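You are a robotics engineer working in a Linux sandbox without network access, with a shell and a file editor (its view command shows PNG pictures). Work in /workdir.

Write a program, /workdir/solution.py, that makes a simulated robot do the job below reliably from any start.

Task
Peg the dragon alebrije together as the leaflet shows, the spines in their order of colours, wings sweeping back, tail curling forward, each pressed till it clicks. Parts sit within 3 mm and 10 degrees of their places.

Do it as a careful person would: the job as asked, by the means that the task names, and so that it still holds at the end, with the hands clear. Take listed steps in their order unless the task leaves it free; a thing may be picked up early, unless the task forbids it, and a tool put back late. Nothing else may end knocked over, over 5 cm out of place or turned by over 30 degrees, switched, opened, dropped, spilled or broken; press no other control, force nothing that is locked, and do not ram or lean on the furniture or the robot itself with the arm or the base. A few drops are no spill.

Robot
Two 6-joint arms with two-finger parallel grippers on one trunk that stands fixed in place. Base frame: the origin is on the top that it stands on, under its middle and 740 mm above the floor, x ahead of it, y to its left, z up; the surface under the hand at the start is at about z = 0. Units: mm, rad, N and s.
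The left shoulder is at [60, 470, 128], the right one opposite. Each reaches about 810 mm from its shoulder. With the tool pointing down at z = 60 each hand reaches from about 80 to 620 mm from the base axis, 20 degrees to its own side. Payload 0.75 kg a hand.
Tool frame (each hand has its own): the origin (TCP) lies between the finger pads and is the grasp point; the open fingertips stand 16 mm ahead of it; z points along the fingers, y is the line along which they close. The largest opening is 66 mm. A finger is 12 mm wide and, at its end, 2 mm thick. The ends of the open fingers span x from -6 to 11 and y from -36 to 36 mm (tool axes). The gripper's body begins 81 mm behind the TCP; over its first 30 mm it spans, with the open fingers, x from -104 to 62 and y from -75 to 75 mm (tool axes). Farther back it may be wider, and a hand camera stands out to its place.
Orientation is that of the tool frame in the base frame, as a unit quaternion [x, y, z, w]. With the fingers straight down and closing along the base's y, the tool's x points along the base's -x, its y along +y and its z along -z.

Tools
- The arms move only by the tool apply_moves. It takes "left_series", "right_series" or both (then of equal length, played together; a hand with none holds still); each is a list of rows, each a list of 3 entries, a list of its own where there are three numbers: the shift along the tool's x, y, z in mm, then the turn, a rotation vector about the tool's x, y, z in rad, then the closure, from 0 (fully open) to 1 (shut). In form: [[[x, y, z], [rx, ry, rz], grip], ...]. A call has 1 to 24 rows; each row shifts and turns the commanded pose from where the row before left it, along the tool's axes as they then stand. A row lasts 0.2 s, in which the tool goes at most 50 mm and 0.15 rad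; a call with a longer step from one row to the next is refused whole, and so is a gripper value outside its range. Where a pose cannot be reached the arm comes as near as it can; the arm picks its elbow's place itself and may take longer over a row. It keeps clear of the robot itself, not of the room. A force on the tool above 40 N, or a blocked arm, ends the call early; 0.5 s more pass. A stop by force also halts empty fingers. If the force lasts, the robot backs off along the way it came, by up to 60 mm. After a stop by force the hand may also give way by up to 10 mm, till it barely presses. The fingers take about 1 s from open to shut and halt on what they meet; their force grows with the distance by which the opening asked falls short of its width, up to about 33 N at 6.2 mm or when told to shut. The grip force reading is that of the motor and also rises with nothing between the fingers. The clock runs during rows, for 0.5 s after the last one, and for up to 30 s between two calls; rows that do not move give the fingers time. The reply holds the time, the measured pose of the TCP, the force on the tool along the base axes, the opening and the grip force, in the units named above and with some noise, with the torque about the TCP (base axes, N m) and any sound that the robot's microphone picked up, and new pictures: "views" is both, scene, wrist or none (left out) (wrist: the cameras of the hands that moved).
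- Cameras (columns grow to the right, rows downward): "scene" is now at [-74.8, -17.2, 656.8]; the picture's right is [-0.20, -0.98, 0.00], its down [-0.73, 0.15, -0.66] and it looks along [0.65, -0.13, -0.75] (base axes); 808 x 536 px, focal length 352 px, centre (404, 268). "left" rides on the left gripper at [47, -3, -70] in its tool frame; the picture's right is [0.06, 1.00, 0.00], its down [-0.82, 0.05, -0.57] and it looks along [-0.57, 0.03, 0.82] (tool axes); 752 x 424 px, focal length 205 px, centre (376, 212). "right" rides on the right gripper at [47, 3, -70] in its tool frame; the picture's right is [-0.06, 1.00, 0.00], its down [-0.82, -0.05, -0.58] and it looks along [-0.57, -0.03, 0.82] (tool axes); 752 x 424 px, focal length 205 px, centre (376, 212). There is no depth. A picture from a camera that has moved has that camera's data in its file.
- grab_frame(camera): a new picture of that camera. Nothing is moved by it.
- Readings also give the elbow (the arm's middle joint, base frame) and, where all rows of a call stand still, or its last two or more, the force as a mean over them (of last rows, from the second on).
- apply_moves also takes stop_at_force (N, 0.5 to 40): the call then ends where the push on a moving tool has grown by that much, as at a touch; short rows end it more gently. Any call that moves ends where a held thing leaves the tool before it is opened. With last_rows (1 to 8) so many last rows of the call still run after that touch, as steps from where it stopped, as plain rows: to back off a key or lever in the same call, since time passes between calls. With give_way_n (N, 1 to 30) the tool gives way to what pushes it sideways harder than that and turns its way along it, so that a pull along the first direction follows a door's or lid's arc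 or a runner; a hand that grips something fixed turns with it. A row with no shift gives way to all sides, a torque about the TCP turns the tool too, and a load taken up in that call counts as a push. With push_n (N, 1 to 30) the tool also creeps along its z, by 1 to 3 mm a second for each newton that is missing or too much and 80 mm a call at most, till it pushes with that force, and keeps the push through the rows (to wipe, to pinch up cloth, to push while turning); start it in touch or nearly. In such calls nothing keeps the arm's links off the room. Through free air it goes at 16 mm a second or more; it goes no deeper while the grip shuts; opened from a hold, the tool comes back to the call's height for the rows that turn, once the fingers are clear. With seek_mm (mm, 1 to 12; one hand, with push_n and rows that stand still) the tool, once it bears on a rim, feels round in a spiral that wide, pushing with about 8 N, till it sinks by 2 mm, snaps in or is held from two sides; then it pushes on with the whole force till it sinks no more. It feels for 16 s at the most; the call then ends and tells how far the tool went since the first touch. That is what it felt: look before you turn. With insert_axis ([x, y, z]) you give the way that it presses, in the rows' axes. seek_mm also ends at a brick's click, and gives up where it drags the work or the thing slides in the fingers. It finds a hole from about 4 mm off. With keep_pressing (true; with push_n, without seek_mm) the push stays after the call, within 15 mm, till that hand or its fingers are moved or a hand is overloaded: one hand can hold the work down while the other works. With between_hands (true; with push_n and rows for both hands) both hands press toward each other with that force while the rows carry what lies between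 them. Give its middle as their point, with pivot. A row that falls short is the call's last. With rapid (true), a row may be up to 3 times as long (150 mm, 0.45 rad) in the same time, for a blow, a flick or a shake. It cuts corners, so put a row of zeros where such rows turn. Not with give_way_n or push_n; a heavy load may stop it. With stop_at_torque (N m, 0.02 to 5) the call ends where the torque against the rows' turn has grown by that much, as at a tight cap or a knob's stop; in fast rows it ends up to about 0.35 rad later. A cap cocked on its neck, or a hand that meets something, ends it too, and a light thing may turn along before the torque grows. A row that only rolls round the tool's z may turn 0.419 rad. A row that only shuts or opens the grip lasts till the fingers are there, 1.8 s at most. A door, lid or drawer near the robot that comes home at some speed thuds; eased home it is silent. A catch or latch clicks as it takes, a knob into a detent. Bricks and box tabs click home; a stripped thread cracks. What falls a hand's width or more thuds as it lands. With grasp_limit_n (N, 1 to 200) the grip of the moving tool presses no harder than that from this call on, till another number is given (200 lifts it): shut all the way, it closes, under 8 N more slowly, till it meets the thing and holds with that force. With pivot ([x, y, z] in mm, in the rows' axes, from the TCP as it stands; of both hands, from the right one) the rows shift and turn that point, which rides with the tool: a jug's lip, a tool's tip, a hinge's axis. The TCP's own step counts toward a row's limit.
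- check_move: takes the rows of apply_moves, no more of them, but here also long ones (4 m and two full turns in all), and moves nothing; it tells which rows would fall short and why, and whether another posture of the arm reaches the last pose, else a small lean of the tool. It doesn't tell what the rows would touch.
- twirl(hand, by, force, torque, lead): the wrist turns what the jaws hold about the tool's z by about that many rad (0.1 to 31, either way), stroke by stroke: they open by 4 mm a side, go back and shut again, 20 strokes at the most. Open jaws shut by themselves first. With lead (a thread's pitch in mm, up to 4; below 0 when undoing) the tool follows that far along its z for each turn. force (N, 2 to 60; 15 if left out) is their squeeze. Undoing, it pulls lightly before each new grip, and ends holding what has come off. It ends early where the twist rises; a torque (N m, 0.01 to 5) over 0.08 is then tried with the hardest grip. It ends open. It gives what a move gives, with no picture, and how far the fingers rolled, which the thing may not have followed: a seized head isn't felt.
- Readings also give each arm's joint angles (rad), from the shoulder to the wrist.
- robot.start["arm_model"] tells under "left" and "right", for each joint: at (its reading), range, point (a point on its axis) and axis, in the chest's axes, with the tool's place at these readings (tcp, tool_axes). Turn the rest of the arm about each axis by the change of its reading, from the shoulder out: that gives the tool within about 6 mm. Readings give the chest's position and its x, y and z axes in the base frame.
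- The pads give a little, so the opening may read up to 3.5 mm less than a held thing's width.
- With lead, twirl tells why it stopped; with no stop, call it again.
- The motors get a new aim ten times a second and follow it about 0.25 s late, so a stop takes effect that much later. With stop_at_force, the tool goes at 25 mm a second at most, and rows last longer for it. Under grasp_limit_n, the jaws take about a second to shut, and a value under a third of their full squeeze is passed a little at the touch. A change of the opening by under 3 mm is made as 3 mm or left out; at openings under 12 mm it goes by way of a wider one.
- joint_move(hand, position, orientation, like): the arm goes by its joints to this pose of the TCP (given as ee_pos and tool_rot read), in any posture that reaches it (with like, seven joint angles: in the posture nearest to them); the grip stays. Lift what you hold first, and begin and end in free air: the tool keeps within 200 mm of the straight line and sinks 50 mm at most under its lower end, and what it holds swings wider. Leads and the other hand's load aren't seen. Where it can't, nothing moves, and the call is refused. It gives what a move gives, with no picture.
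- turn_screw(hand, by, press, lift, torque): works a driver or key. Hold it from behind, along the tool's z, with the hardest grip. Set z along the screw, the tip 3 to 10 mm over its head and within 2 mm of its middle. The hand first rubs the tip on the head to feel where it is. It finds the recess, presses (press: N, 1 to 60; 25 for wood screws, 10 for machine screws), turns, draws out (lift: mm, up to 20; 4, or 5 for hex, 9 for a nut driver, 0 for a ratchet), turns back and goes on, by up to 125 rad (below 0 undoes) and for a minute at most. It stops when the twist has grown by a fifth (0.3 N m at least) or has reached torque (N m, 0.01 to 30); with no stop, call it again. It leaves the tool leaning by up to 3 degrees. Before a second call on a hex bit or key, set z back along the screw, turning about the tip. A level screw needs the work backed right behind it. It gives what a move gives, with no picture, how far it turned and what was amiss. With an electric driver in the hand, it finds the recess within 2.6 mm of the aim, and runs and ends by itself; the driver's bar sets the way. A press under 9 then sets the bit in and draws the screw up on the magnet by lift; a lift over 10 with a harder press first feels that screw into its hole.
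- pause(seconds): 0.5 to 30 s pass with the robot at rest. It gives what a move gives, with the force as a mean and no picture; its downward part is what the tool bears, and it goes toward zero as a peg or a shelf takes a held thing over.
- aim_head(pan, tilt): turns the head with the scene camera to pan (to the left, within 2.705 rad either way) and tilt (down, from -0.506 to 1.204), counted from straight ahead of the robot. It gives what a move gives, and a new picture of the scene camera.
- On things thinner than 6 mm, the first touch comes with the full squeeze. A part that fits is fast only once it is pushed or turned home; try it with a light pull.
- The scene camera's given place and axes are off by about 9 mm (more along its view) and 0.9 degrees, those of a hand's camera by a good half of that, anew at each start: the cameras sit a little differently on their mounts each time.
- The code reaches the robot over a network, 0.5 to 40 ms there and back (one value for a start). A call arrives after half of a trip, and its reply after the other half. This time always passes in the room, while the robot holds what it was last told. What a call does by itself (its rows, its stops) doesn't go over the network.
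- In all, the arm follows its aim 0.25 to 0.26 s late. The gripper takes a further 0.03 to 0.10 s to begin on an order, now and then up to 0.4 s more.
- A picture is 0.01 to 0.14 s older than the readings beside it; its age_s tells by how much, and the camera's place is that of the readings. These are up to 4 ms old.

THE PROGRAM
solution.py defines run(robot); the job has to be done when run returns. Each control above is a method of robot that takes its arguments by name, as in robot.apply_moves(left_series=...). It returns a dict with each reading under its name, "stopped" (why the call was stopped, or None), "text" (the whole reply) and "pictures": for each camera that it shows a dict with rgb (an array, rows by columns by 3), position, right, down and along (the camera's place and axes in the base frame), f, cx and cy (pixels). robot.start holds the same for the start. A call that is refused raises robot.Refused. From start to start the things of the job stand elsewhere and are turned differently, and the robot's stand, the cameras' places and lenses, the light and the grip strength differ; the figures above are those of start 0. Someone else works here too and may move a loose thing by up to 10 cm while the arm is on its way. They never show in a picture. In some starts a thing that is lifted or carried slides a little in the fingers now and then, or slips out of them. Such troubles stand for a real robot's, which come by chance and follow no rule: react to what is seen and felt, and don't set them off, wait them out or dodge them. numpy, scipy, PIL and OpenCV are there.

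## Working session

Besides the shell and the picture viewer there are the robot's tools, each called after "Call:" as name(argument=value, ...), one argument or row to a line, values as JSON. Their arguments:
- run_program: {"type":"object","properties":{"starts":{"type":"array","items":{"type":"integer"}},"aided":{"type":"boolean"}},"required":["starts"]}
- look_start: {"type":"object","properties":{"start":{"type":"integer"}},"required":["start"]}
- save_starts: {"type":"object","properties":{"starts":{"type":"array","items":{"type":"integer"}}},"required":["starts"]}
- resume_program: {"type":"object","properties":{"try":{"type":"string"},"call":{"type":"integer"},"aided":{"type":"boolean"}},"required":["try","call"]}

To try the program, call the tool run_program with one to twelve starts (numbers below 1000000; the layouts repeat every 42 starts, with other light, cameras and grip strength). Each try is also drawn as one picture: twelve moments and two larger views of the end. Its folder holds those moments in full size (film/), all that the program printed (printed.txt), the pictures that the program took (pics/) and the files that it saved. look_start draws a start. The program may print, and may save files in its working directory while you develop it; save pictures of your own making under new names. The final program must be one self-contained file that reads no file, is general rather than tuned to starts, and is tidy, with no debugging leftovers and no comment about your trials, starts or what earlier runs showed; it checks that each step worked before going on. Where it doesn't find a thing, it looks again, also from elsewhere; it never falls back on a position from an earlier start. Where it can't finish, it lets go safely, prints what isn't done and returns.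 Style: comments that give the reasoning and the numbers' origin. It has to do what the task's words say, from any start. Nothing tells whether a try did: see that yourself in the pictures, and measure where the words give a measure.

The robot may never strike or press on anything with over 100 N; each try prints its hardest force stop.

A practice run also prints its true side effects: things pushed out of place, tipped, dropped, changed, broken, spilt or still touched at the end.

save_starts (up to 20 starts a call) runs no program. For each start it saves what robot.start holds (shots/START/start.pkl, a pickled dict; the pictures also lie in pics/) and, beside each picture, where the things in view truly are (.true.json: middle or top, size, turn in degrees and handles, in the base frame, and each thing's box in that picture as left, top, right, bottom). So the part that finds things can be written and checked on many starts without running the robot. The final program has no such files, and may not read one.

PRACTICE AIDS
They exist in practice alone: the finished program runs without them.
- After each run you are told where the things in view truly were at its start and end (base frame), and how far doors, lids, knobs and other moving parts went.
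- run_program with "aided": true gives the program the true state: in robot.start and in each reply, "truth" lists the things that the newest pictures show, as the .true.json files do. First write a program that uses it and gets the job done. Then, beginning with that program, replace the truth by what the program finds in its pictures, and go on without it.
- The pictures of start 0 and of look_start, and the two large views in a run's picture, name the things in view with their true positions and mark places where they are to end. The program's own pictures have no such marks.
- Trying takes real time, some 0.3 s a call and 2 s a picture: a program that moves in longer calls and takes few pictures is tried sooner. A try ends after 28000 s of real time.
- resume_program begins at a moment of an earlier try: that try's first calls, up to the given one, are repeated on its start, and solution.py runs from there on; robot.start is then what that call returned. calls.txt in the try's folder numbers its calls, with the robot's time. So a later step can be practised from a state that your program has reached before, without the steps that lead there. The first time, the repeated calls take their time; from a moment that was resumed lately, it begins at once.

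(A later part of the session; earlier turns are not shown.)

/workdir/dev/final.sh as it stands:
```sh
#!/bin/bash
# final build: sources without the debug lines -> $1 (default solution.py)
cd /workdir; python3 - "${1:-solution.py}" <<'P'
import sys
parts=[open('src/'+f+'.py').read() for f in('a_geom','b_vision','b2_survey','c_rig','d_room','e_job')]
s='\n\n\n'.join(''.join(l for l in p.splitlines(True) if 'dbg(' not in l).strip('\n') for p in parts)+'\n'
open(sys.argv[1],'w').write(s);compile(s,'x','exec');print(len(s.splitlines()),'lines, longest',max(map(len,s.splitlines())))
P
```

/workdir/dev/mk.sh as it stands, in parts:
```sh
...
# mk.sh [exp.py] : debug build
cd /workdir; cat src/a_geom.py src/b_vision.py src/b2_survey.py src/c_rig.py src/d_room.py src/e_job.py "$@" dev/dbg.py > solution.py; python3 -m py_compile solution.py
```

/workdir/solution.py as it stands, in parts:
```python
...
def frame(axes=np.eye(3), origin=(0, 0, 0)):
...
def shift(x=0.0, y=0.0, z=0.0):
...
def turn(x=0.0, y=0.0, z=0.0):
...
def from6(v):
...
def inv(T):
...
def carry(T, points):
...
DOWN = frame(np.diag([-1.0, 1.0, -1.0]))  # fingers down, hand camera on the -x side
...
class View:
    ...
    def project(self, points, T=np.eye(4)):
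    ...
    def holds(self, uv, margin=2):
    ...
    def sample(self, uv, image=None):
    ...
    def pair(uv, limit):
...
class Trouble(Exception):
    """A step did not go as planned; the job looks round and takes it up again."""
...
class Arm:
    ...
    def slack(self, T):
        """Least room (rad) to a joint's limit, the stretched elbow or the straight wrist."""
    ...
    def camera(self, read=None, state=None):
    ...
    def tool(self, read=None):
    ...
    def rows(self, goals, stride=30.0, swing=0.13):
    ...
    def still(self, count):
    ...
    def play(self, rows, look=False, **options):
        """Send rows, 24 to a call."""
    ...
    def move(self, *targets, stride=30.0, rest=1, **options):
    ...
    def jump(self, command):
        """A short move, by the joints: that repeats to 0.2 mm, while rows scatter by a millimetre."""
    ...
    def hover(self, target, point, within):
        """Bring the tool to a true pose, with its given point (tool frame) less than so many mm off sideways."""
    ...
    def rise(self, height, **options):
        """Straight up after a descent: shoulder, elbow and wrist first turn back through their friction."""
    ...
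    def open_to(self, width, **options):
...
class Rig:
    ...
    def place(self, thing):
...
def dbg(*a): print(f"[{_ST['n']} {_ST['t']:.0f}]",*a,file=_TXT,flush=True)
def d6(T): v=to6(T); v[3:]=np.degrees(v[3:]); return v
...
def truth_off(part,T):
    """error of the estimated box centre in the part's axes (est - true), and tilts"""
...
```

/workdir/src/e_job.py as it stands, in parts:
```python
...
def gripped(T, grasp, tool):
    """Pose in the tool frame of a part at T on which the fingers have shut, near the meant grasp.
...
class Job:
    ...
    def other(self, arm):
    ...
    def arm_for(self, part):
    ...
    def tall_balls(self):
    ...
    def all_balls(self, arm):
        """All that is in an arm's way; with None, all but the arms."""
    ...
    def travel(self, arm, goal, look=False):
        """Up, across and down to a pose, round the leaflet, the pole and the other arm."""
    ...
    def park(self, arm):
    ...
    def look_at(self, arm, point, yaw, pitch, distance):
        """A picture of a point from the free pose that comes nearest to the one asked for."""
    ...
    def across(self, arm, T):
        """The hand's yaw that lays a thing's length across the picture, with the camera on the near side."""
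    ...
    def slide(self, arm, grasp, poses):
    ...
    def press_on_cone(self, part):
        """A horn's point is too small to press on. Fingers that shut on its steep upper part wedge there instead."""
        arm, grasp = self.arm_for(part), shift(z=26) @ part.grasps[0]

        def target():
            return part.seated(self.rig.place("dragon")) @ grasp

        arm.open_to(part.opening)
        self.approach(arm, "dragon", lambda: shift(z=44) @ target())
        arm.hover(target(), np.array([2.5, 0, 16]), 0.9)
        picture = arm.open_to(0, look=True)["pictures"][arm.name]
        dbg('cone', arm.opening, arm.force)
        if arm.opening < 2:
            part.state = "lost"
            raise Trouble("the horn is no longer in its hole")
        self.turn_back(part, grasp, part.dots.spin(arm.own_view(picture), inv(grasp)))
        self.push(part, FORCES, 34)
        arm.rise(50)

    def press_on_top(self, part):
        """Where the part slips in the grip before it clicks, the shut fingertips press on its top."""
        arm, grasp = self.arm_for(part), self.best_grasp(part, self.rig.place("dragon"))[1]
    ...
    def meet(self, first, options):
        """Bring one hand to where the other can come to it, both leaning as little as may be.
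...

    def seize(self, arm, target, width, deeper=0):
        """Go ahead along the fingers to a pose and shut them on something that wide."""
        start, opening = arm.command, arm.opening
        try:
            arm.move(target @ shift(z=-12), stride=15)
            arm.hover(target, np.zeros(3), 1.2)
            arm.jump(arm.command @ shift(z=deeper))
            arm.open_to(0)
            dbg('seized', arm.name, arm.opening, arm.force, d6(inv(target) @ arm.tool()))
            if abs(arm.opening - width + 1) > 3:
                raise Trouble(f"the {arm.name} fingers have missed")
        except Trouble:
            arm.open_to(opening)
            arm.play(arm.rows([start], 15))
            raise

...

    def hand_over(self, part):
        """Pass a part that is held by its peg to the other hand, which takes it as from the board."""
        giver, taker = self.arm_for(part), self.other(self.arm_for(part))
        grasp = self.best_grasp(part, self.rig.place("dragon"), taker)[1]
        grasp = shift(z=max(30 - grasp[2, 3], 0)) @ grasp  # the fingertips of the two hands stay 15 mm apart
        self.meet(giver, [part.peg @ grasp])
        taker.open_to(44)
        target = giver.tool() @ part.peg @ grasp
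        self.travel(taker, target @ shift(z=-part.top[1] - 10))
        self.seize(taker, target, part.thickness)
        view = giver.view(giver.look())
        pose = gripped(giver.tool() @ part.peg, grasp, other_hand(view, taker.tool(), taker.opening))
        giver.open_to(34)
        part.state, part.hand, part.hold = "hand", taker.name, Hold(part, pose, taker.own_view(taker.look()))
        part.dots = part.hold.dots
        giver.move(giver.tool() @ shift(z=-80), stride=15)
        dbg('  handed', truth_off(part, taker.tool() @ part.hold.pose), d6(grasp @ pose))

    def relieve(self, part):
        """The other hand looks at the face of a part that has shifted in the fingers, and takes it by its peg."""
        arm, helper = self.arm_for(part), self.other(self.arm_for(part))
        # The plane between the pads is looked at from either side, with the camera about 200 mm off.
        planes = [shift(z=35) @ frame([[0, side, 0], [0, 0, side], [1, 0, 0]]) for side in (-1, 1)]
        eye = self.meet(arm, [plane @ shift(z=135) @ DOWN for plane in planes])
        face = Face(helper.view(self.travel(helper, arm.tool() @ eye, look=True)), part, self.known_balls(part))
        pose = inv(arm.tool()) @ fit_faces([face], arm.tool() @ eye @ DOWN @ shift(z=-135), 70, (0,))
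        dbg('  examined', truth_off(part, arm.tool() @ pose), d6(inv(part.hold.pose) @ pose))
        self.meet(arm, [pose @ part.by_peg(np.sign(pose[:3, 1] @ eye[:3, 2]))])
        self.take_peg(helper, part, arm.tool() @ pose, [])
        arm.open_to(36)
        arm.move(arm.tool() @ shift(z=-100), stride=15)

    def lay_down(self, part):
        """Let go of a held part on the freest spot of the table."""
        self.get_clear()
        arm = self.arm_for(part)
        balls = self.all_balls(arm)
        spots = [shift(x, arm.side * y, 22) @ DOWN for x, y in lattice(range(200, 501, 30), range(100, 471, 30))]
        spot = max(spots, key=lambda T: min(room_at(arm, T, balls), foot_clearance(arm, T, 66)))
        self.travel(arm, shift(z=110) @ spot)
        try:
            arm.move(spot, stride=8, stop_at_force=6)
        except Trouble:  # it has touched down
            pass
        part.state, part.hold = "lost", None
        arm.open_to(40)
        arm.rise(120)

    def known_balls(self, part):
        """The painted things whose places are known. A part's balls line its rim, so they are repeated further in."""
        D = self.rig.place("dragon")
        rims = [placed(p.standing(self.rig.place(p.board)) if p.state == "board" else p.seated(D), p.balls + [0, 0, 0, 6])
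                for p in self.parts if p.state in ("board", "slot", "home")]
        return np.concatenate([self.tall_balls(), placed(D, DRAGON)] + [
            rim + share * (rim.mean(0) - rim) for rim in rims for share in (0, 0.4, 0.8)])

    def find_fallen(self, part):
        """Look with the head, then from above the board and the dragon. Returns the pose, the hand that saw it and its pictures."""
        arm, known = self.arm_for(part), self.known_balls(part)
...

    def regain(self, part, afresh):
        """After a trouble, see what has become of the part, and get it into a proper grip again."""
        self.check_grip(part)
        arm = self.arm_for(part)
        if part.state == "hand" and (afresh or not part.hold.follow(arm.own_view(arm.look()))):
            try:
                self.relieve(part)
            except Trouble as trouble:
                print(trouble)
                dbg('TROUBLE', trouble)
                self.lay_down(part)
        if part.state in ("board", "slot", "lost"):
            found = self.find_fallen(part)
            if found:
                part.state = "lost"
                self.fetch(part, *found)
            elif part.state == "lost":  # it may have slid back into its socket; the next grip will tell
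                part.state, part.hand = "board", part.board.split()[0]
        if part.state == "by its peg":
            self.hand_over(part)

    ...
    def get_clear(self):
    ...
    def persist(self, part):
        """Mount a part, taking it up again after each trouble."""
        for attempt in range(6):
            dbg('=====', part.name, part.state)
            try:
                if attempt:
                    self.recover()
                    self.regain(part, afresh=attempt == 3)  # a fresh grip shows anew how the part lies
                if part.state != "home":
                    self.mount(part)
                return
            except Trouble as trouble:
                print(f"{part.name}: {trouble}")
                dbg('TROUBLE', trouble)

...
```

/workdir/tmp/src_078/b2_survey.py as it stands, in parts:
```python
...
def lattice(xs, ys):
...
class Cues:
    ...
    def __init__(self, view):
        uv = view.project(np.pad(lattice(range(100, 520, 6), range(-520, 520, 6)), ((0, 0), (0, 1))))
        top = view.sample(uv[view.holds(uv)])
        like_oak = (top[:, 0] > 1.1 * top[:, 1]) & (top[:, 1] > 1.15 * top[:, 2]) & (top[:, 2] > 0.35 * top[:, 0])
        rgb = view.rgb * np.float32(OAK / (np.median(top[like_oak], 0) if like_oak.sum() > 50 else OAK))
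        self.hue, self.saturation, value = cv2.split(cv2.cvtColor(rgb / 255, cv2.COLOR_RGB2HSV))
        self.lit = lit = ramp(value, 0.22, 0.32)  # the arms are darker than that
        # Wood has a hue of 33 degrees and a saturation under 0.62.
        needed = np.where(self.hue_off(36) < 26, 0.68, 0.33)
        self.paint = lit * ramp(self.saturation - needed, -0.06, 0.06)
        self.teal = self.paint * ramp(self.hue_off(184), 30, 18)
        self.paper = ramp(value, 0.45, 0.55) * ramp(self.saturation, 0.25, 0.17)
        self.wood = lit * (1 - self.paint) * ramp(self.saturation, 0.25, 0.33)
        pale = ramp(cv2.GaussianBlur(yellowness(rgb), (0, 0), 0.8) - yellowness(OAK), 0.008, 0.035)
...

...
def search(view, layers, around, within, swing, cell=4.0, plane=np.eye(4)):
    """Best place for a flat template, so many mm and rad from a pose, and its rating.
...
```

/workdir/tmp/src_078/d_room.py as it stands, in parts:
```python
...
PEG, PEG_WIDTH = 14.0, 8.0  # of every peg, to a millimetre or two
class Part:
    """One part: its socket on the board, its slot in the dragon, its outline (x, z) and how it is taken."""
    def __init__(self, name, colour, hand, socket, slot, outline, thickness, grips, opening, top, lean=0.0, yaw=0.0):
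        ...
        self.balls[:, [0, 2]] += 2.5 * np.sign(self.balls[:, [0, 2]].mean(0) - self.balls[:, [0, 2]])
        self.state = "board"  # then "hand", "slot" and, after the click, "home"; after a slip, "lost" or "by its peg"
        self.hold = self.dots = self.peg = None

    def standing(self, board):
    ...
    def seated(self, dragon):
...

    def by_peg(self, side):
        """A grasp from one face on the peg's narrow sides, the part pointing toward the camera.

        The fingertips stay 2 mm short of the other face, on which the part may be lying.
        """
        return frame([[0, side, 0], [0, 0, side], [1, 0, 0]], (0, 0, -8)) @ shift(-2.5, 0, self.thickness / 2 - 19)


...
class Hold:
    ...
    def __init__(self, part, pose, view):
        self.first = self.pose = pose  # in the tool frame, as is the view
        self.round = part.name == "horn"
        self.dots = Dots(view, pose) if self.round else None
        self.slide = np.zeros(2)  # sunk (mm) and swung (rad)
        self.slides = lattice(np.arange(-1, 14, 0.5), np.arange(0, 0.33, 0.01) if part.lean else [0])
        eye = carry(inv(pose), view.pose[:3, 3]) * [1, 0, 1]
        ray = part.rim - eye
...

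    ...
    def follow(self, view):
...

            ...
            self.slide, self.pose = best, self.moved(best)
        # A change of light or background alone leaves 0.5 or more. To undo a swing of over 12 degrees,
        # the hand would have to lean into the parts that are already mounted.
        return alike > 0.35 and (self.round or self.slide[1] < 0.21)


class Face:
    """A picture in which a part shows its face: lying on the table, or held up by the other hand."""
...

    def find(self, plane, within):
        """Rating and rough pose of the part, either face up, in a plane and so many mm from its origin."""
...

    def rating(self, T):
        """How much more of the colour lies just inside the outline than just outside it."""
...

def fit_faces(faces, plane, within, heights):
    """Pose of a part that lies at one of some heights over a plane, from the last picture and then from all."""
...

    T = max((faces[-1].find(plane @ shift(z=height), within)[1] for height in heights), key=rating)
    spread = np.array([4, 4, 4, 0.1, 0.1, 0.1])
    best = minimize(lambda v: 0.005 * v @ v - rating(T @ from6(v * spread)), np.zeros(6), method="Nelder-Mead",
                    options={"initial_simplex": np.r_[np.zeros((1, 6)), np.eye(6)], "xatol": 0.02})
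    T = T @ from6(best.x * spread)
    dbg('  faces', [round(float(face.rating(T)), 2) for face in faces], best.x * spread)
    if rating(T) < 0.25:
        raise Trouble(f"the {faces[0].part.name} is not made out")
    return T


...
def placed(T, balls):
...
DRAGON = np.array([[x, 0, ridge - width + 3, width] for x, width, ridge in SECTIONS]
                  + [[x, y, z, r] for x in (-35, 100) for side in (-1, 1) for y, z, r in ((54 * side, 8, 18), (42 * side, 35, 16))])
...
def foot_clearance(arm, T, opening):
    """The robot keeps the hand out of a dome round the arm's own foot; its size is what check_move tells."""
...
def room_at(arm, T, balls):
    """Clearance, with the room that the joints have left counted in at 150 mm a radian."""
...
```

```bash
cd /workdir; python3 - <<'E'
s=open('src/b2_survey.py').read()
s=s.replace("        top = view.sample(uv[view.holds(uv)])\n","        top = view.sample(uv)[view.holds(uv)]\n")
open('src/b2_survey.py','w').write(s)

s=open('src/d_room.py').read()
s=s.replace('''        # A change of light or background alone leaves 0.5 or more. To undo a swing of over 12 degrees,
        # the hand would have to lean into the parts that are already mounted.
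        return alike > 0.35 and (self.round or self.slide[1] < 0.21)
''','''        # A change of light or background alone leaves a likeness of 0.5, or 0.75 on a large part. To undo a
        # swing of over 12 degrees, the hand would have to lean into the parts that are already mounted.
        return alike > 0.67 and self.slide[1] < 0.21 if self.top_heavy else alike > 0.35
''')
s=s.replace('''        self.round = part.name == "horn"
''','''        self.round, self.top_heavy = part.name == "horn", part.lean > 0
''')
s=s.replace("np.arange(0, 0.33, 0.01) if part.lean else [0]","np.arange(0, 0.33, 0.01) if self.top_heavy else [0]")
a=s.index("    def find(self, plane, within):");b=s.index("    def rating(self, T):")
s=s[:a]+'''    def find(self, plane, within, swing=np.pi):
        """Rating and rough pose of the part in a plane, so many mm and rad from lying as in Part.flat.

        Where any turn is allowed, either face may be up.
        """
        found = []
        for lying in [self.part.flat, turn(x=np.pi) @ self.part.flat][:1 + (swing == np.pi)]:
            layers = [(self.map, 0, carry(lying, np.concatenate([self.rim + d * self.outward for d in offsets]))[:, :2], weight)
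                      for offsets, weight in (((-2, -5), 1), ((3, 7), -1))]
            rating, T = search(self.view, layers, np.eye(4), within, swing, np.clip(within / 50, 1.5, 4), plane)
            found.append((rating, plane @ T @ lying))
        return max(found, key=lambda pair: pair[0])

'''+s[b:]
s=s.replace('''def fit_faces(faces, plane, within, heights):''','''def hull(faces, around):
    """The points of a 3 mm grid, over the table and near a place, that show the part's colour in all pictures."""
    points = np.mgrid[-75:76:3, -75:76:3, 2:110:3].reshape(3, 51, -1).transpose(1, 2, 0) + [*around[:2], 0]
    pixels = [face.view.project(points) for face in faces]
    return points[np.all([(face.view.sample(uv, face.map) > 0.5) & face.view.holds(uv) for face, uv in zip(faces, pixels)], axis=0)]


def fit_faces(faces, plane, within, heights, swing=np.pi):''')
s=s.replace("faces[-1].find(plane @ shift(z=height), within)[1]","faces[-1].find(plane @ shift(z=height), within, swing)[1]")
s=s.replace('''    spread = np.array([4, 4, 4, 0.1, 0.1, 0.1])
    best = minimize(lambda v: 0.005 * v @ v - rating(T @ from6(v * spread)), np.zeros(6), method="Nelder-Mead",
                    options={"initial_simplex": np.r_[np.zeros((1, 6)), np.eye(6)], "xatol": 0.02})
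''','''    spread = np.array([4, 4, 4, 0.1, 0.1, 0.1])

    def misfit(v):
        sunk = max(faces[0].part.thickness / 2 - 1 - carry(T @ from6(v * spread), faces[0].rim)[:, 2].min(), 0)  # into the table
        return 0.005 * v @ v + 0.05 * sunk - rating(T @ from6(v * spread))

    best = minimize(misfit, np.zeros(6), method="Nelder-Mead",
                    options={"initial_simplex": np.r_[np.zeros((1, 6)), np.eye(6)], "xatol": 0.02})
''')
s=s.replace('''        self.state = "board"  #''','''        self.flat = turn(x=-np.pi / 2) @ shift(*-self.rim.mean(0))  # lying on a face, round the origin
        self.state = "board"  #''')
s=s.replace('''    def by_peg(self, side):
        """A grasp from one face on the peg's narrow sides, the part pointing toward the camera.

        The fingertips stay 2 mm short of the other face, on which the part may be lying.
        """
        return frame(''','''    def by_peg(self, T):
        """A grasp on the peg's narrow sides, from the face that is up in pose T, the part pointing toward the camera.

        The fingertips stay 3 mm short of the other face, on which the part may be lying.
        """
        side = -np.sign(T[2, 1])
        return frame(''')
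open('src/d_room.py','w').write(s)

s=open('src/e_job.py').read()
a=s.index("    def seize(");b=s.index("    def hand_over(")
s=s[:a]+'''    def seize(self, arm, target, width, feel=False):
        """Go ahead along the fingers to a pose and shut them on something that wide.

        With feel, they go the last 7 mm in steps, and up to 5 mm beyond, until they touch the table.
        """
        start, opening = arm.command, arm.opening
        try:
            arm.move(target @ shift(z=-20), stride=15)
            arm.hover(target @ shift(z=-7 * feel), np.zeros(3), 1.2)
            free = min(arm.force[2], 5)
            for _ in range(4 * feel):
                if arm.force[2] < free + 4:
                    arm.jump(arm.command @ shift(z=3))
            arm.open_to(0)
            dbg('seized', arm.name, arm.opening, arm.force, d6(inv(target) @ arm.tool()))
            if abs(arm.opening - width + 1) > 3:
                raise Trouble(f"the {arm.name} fingers have missed")
        except Trouble:
            arm.open_to(opening)
            arm.play(arm.rows([start], 15))
            raise

    def take_peg(self, arm, part, T, faces):
        """Shut the fingers on the peg of a part that shows its face at about T."""
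        arm.open_to(32)
        picture = self.travel(arm, T @ part.by_peg(T) @ shift(15, 0, -75), look=True)
        T = fit_faces(faces + [self.face(arm.view(picture), part)], T @ inv(part.flat), 25, (-6, 0, 6), 0.3)
        dbg('  peg', truth_off(part, T))
        grasp = part.by_peg(T)
        arm.move(T @ grasp @ shift(z=-45))
        self.seize(arm, T @ grasp, PEG_WIDTH, feel=True)
        part.state, part.hand, part.hold, part.peg = "by its peg", arm.name, None, gripped(T, grasp, arm.tool())

'''+s[b:]
a=s.index("    def relieve(");b=s.index("    def regain(")
s=s[:a]+'''    def relieve(self, part):
        """The other hand looks at the face of a part that has shifted in the fingers, and takes it by its peg."""
        arm, helper = self.arm_for(part), self.other(self.arm_for(part))
        # The plane between the pads is looked at from either side, from far enough to show a whole wing.
        planes = [shift(z=15) @ frame([[0, side, 0], [0, 0, side], [1, 0, 0]]) for side in (-1, 1)]
        eye = self.meet(arm, [plane @ shift(z=165) @ DOWN for plane in planes])
        face = self.face(helper.view(self.travel(helper, arm.tool() @ eye, look=True)), part)
        T = fit_faces([face], arm.tool() @ eye @ DOWN @ shift(z=-165), 70, (0,))
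        pose = inv(arm.tool()) @ T
        dbg('  examined', truth_off(part, T), d6(inv(part.hold.pose) @ pose))
        self.meet(arm, [pose @ part.by_peg(T)])
        self.take_peg(helper, part, arm.tool() @ pose, [])
        arm.open_to(36)
        arm.move(arm.tool() @ shift(z=-100), stride=15)

    def lay_down(self, part):
        """Let go of a held part on the freest spot of the table, leaning, so that it comes to lie on a face."""
        self.get_clear()
        arm = self.arm_for(part)
        balls = self.all_balls(arm)
        spots = [shift(x, arm.side * y, 28) @ DOWN @ turn(x=0.5) for x, y in lattice(range(200, 481, 40), range(100, 471, 40))]
        spot = max(spots, key=lambda T: min(room_at(arm, T, balls), foot_clearance(arm, T, 66), 90) - 0.01 * T[0, 3])
        self.travel(arm, shift(z=110) @ spot)
        try:
            arm.move(spot, stride=8, stop_at_force=6)
        except Trouble:  # it has touched down
            pass
        part.state, part.hold = "lost", None
        arm.open_to(40)
        arm.rise(120)

    def face(self, view, part, afar=False):
        """A picture of a part, less the other parts of its colour and, from afar, all else that is painted."""
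        rims = [placed(p.standing(self.rig.place(p.board)) if p.state == "board" else p.seated(self.rig.place("dragon")), p.balls)
                for p in self.parts if p.state in ("board", "slot", "home") and (afar or p.colour == part.colour)]
        # A part's balls line its rim, so they are repeated further in.
        known = [rim + share * (rim.mean(0) - rim) + [0, 0, 0, 6] for rim in rims for share in (0, 0.4, 0.8)]
        return Face(view, part, np.concatenate([self.tall_balls()] + known + [placed(self.rig.place("dragon"), DRAGON)] * afar))

    def find_fallen(self, part):
        """Look with the head, then from above the board and the dragon, and take a close look at what seems to be the part.

        Returns the hand that did so, its pictures and the part's hull, or None.
        """
        arm = self.arm_for(part)
        for thing in (None, part.board, "dragon"):
            try:
                T = self.rig.place(thing or "dragon")
                self.park(self.other(arm))
                view = arm.view(self.look_at(arm, T[:3, 3], self.across(arm, T), 0, 340)) if thing else self.overview
                face = self.face(view, part, afar=True)
                rating, T = max((face.find(shift(310, y, 6), 300) for y in (-300, 300)), key=lambda pair: pair[0])
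                dbg('fallen', thing, round(rating, 2), truth_off(part, T))
                if rating < 0.2:
                    continue
                middle = carry(T, part.rim.mean(0))
                eye = min(self.rig.arms, key=lambda arm: np.linalg.norm(arm.shoulder - middle))
                self.park(self.other(eye))
                yaw = np.arctan2(*(middle - eye.shoulder)[1::-1])
                faces = [self.face(eye.view(self.look_at(eye, middle, yaw + turned, -0.1, 200)), part) for turned in (0.9, -0.9)]
                points = hull(faces + [face] * bool(thing), middle)
                dbg('  hull', len(points), points.mean(0) if len(points) else '')
                if len(points) > 20:  # a quarter of the smallest part
                    return eye, faces, points
            except Trouble as trouble:
                print(trouble)
        return None

    def balls_above(self, height):
        balls = self.all_balls(None)
        return balls[balls[:, 2] + balls[:, 3] > height]

    def fetch(self, part, eye, faces, points):
        """Take a fallen part by its peg, if possible with the hand that is not to mount it."""
        T = fit_faces(faces, shift(*points.mean(0)[:2]), 40, part.thickness / 2 + np.arange(0, 19, 6))
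        dbg('  lies', truth_off(part, T))
        grasp, balls = T @ part.by_peg(T), self.balls_above(T[2, 3] + 3)
        room = {arm: min(foot_clearance(arm, grasp, 32), *(room_at(arm, grasp @ shift(z=z), balls) for z in (0, -75)))
                for arm in self.rig.arms}
        dbg('  room', np.array(list(room.values())))
        taker = max(room, key=lambda arm: min(room[arm], 15) + (arm is not self.arm_for(part)))
        if room[taker] < 0:
            raise Trouble(f"the {part.name} lies where no hand can take it")
        self.park(self.other(taker))
        self.take_peg(taker, part, T, faces if taker is eye else [])
        taker.rise(120)

    def plan_rake(self, points, start):
        """Arm, pose and way for fingertips that draw a part from start(way) toward free space."""
        balls = self.balls_above(points[:, 2].min() + 8)
        near = np.r_[balls[balls[:, 2] < 190], [[*arm.shoulder[:2], 0, 125] for arm in self.rig.arms]]

        def gap(points):
            return np.min(np.linalg.norm(points[:, None, :2] - near[:, :2], axis=2) - near[:, 3])

        some, middle = points[::len(points) // 40 + 1], points.mean(0, keepdims=True)
        ways = [length * np.array([np.cos(a), np.sin(a), 0]) for length, a in lattice((50, 90, 130), np.arange(0, 6.2, 0.26))]
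        ways = [way for way in ways if middle[0, 0] + way[0] > 80  # well in from the table's edge
                and min(gap(some + share * way) for share in np.linspace(0.1, 1, 8)) > min(gap(some), 6) - 2]
        for way in sorted(ways, key=lambda way: 0.1 * np.linalg.norm(way) - min(gap(middle + way), 130))[:8]:
            for lean in (0, 0.35, 0.7):
                poses = [shift(*start(way)) @ turn(z=np.arctan2(way[1], way[0]) + side) @ turn(y=lean) @ DOWN @ turn(z=roll)
                         @ shift(-2.5, 0, -18) for side, roll in lattice((-0.8, 0, 0.8), np.arange(0, 6.2, 0.52))]
                room, arm, T = max(((min(min(room_at(arm, P, balls) + 8, foot_clearance(arm, P, 0))  # the tips are thinner than their box
                                         for P in (T, shift(*way) @ T, shift(z=70) @ T)), arm, T)
                                    for arm in self.rig.arms for T in poses if arm.slack(T) > 0),
                                   key=lambda option: option[0], default=(0, None, None))
                if room > 8 - 10 * lean:
                    dbg('RAKE', arm.name, T[:3, 3], way, lean, room)
                    return arm, T, way
        raise Trouble("there is no way to rake the fallen part clear")

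    def rake(self, points):
        """Draw a fallen part toward free space under the shut fingertips, or topple one that stands on edge."""
        middle = points[np.argmin(np.linalg.norm(points - points.mean(0), axis=1))]
        on_edge = np.ptp(np.percentile(points[:, 2], (5, 95))) > 35
        arm, T, way = self.plan_rake(points, lambda way: middle - on_edge * 30 * way / np.linalg.norm(way))
        self.park(self.other(arm))
        arm.open_to(0)
        self.travel(arm, shift(z=70) @ T)
        arm.move(shift(z=0 if on_edge else 15) @ T, stride=10)
        press = {} if on_edge else {"push_n": 5, "insert_axis": (-T[2, :3]).round(3).tolist()}
        try:
            arm.play(arm.still(12), **press)
            dbg('  down', arm.tool()[:3, 3], arm.force)
            arm.play(arm.rows([shift(*way) @ arm.command], 6), **press)
            dbg('  raked', arm.tool()[:3, 3], arm.force)
        finally:
            arm.jump(arm.read)
            arm.rise(80)

'''+s[b:]
s=s.replace('''                part.state = "lost"
                self.fetch(part, *found)
''','''                part.state = "lost"
                try:
                    self.fetch(part, *found)
                except Trouble:
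                    if part.state == "lost":
                        self.rake(found[2])
                    raise
''')
s=s.replace("for attempt in range(6):\n            dbg('====='","for attempt in range(8):\n            dbg('====='")
open('src/e_job.py','w').write(s)
E
cat > dev/x3.py <<'E'
FAULTS={13:('drop',0,0)}
E
bash dev/mk.sh dev/r6.py dev/x3.py dev/inj.py; bash dev/final.sh; grep -c "dbg\|truth" solution.py
```

```text
2184 lines, longest 157
0
```

```bash
cd /workdir && bash dev/final.sh && wc -l solution.py && grep -c "dbg\|truth" solution.py; python -c "import ast;ast.parse(open('solution.py').read())"; wc -l src/*; ls dev
```

```text
2184 lines, longest 157
2184 solution.py
0
    71 src/a_geom.py
    98 src/b2_survey.py
   391 src/b_vision.py
   313 src/c_rig.py
   396 src/d_room.py
   961 src/e_job.py
  2230 total
bf.py
bf1.py
bf2.py
bi.py
ck.py
ck2.py
ck3.py
col1.py
core.py
dbg.py
ds.py
e1.py
e10.py
e11.py
e12.py
e13.py
e2.py
e20.py
e21.py
e3.py
e4.py
e5.py
e6.py
e7.py
e8.py
e9.py
e_common.py
ev.py
f1.py
f2.py
fc.py
final.sh
fing1.py
fitshape.py
g1.py
h1.py
h10.py
h2.py
h3.py
h4.py
h5.py
h6.py
h7.py
h8.py
h9.py
held.py
hf.py
hf2.py
hf3.py
hs.py
hs2.py
hs3.py
hyst.py
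inj.py
inn.py
iz.py
kin1.py
kin2.py
lag1.py
lag2.py
lag3.py
lag4.py
lb.py
lg.py
mk.sh
mont.py
ob1.py
ob2.py
ob3.py
ob4.py
ob5.py
pk.py
pl.sh
pl1.py
pl2.py
pr1.py
pt1.py
q1.py
r1.py
r2.py
r3.py
r4.py
r5.py
r6.py
r7.py
rb1.py
rd1.py
rd2.py
rd3.py
rect.py
rel.py
rg.sh
sfm1.py
sfm2.py
sfm3.py
sh.py
sh2.py
show.sh
sl.py
st1.py
sv1.py
sw.py
sweep.py
t1.py
t2.py
tab.py
tb.py
td.py
tp.py
tp2.py
tr.py
x1.py
x2.py
x3.py
x4.py
x_base.py
```

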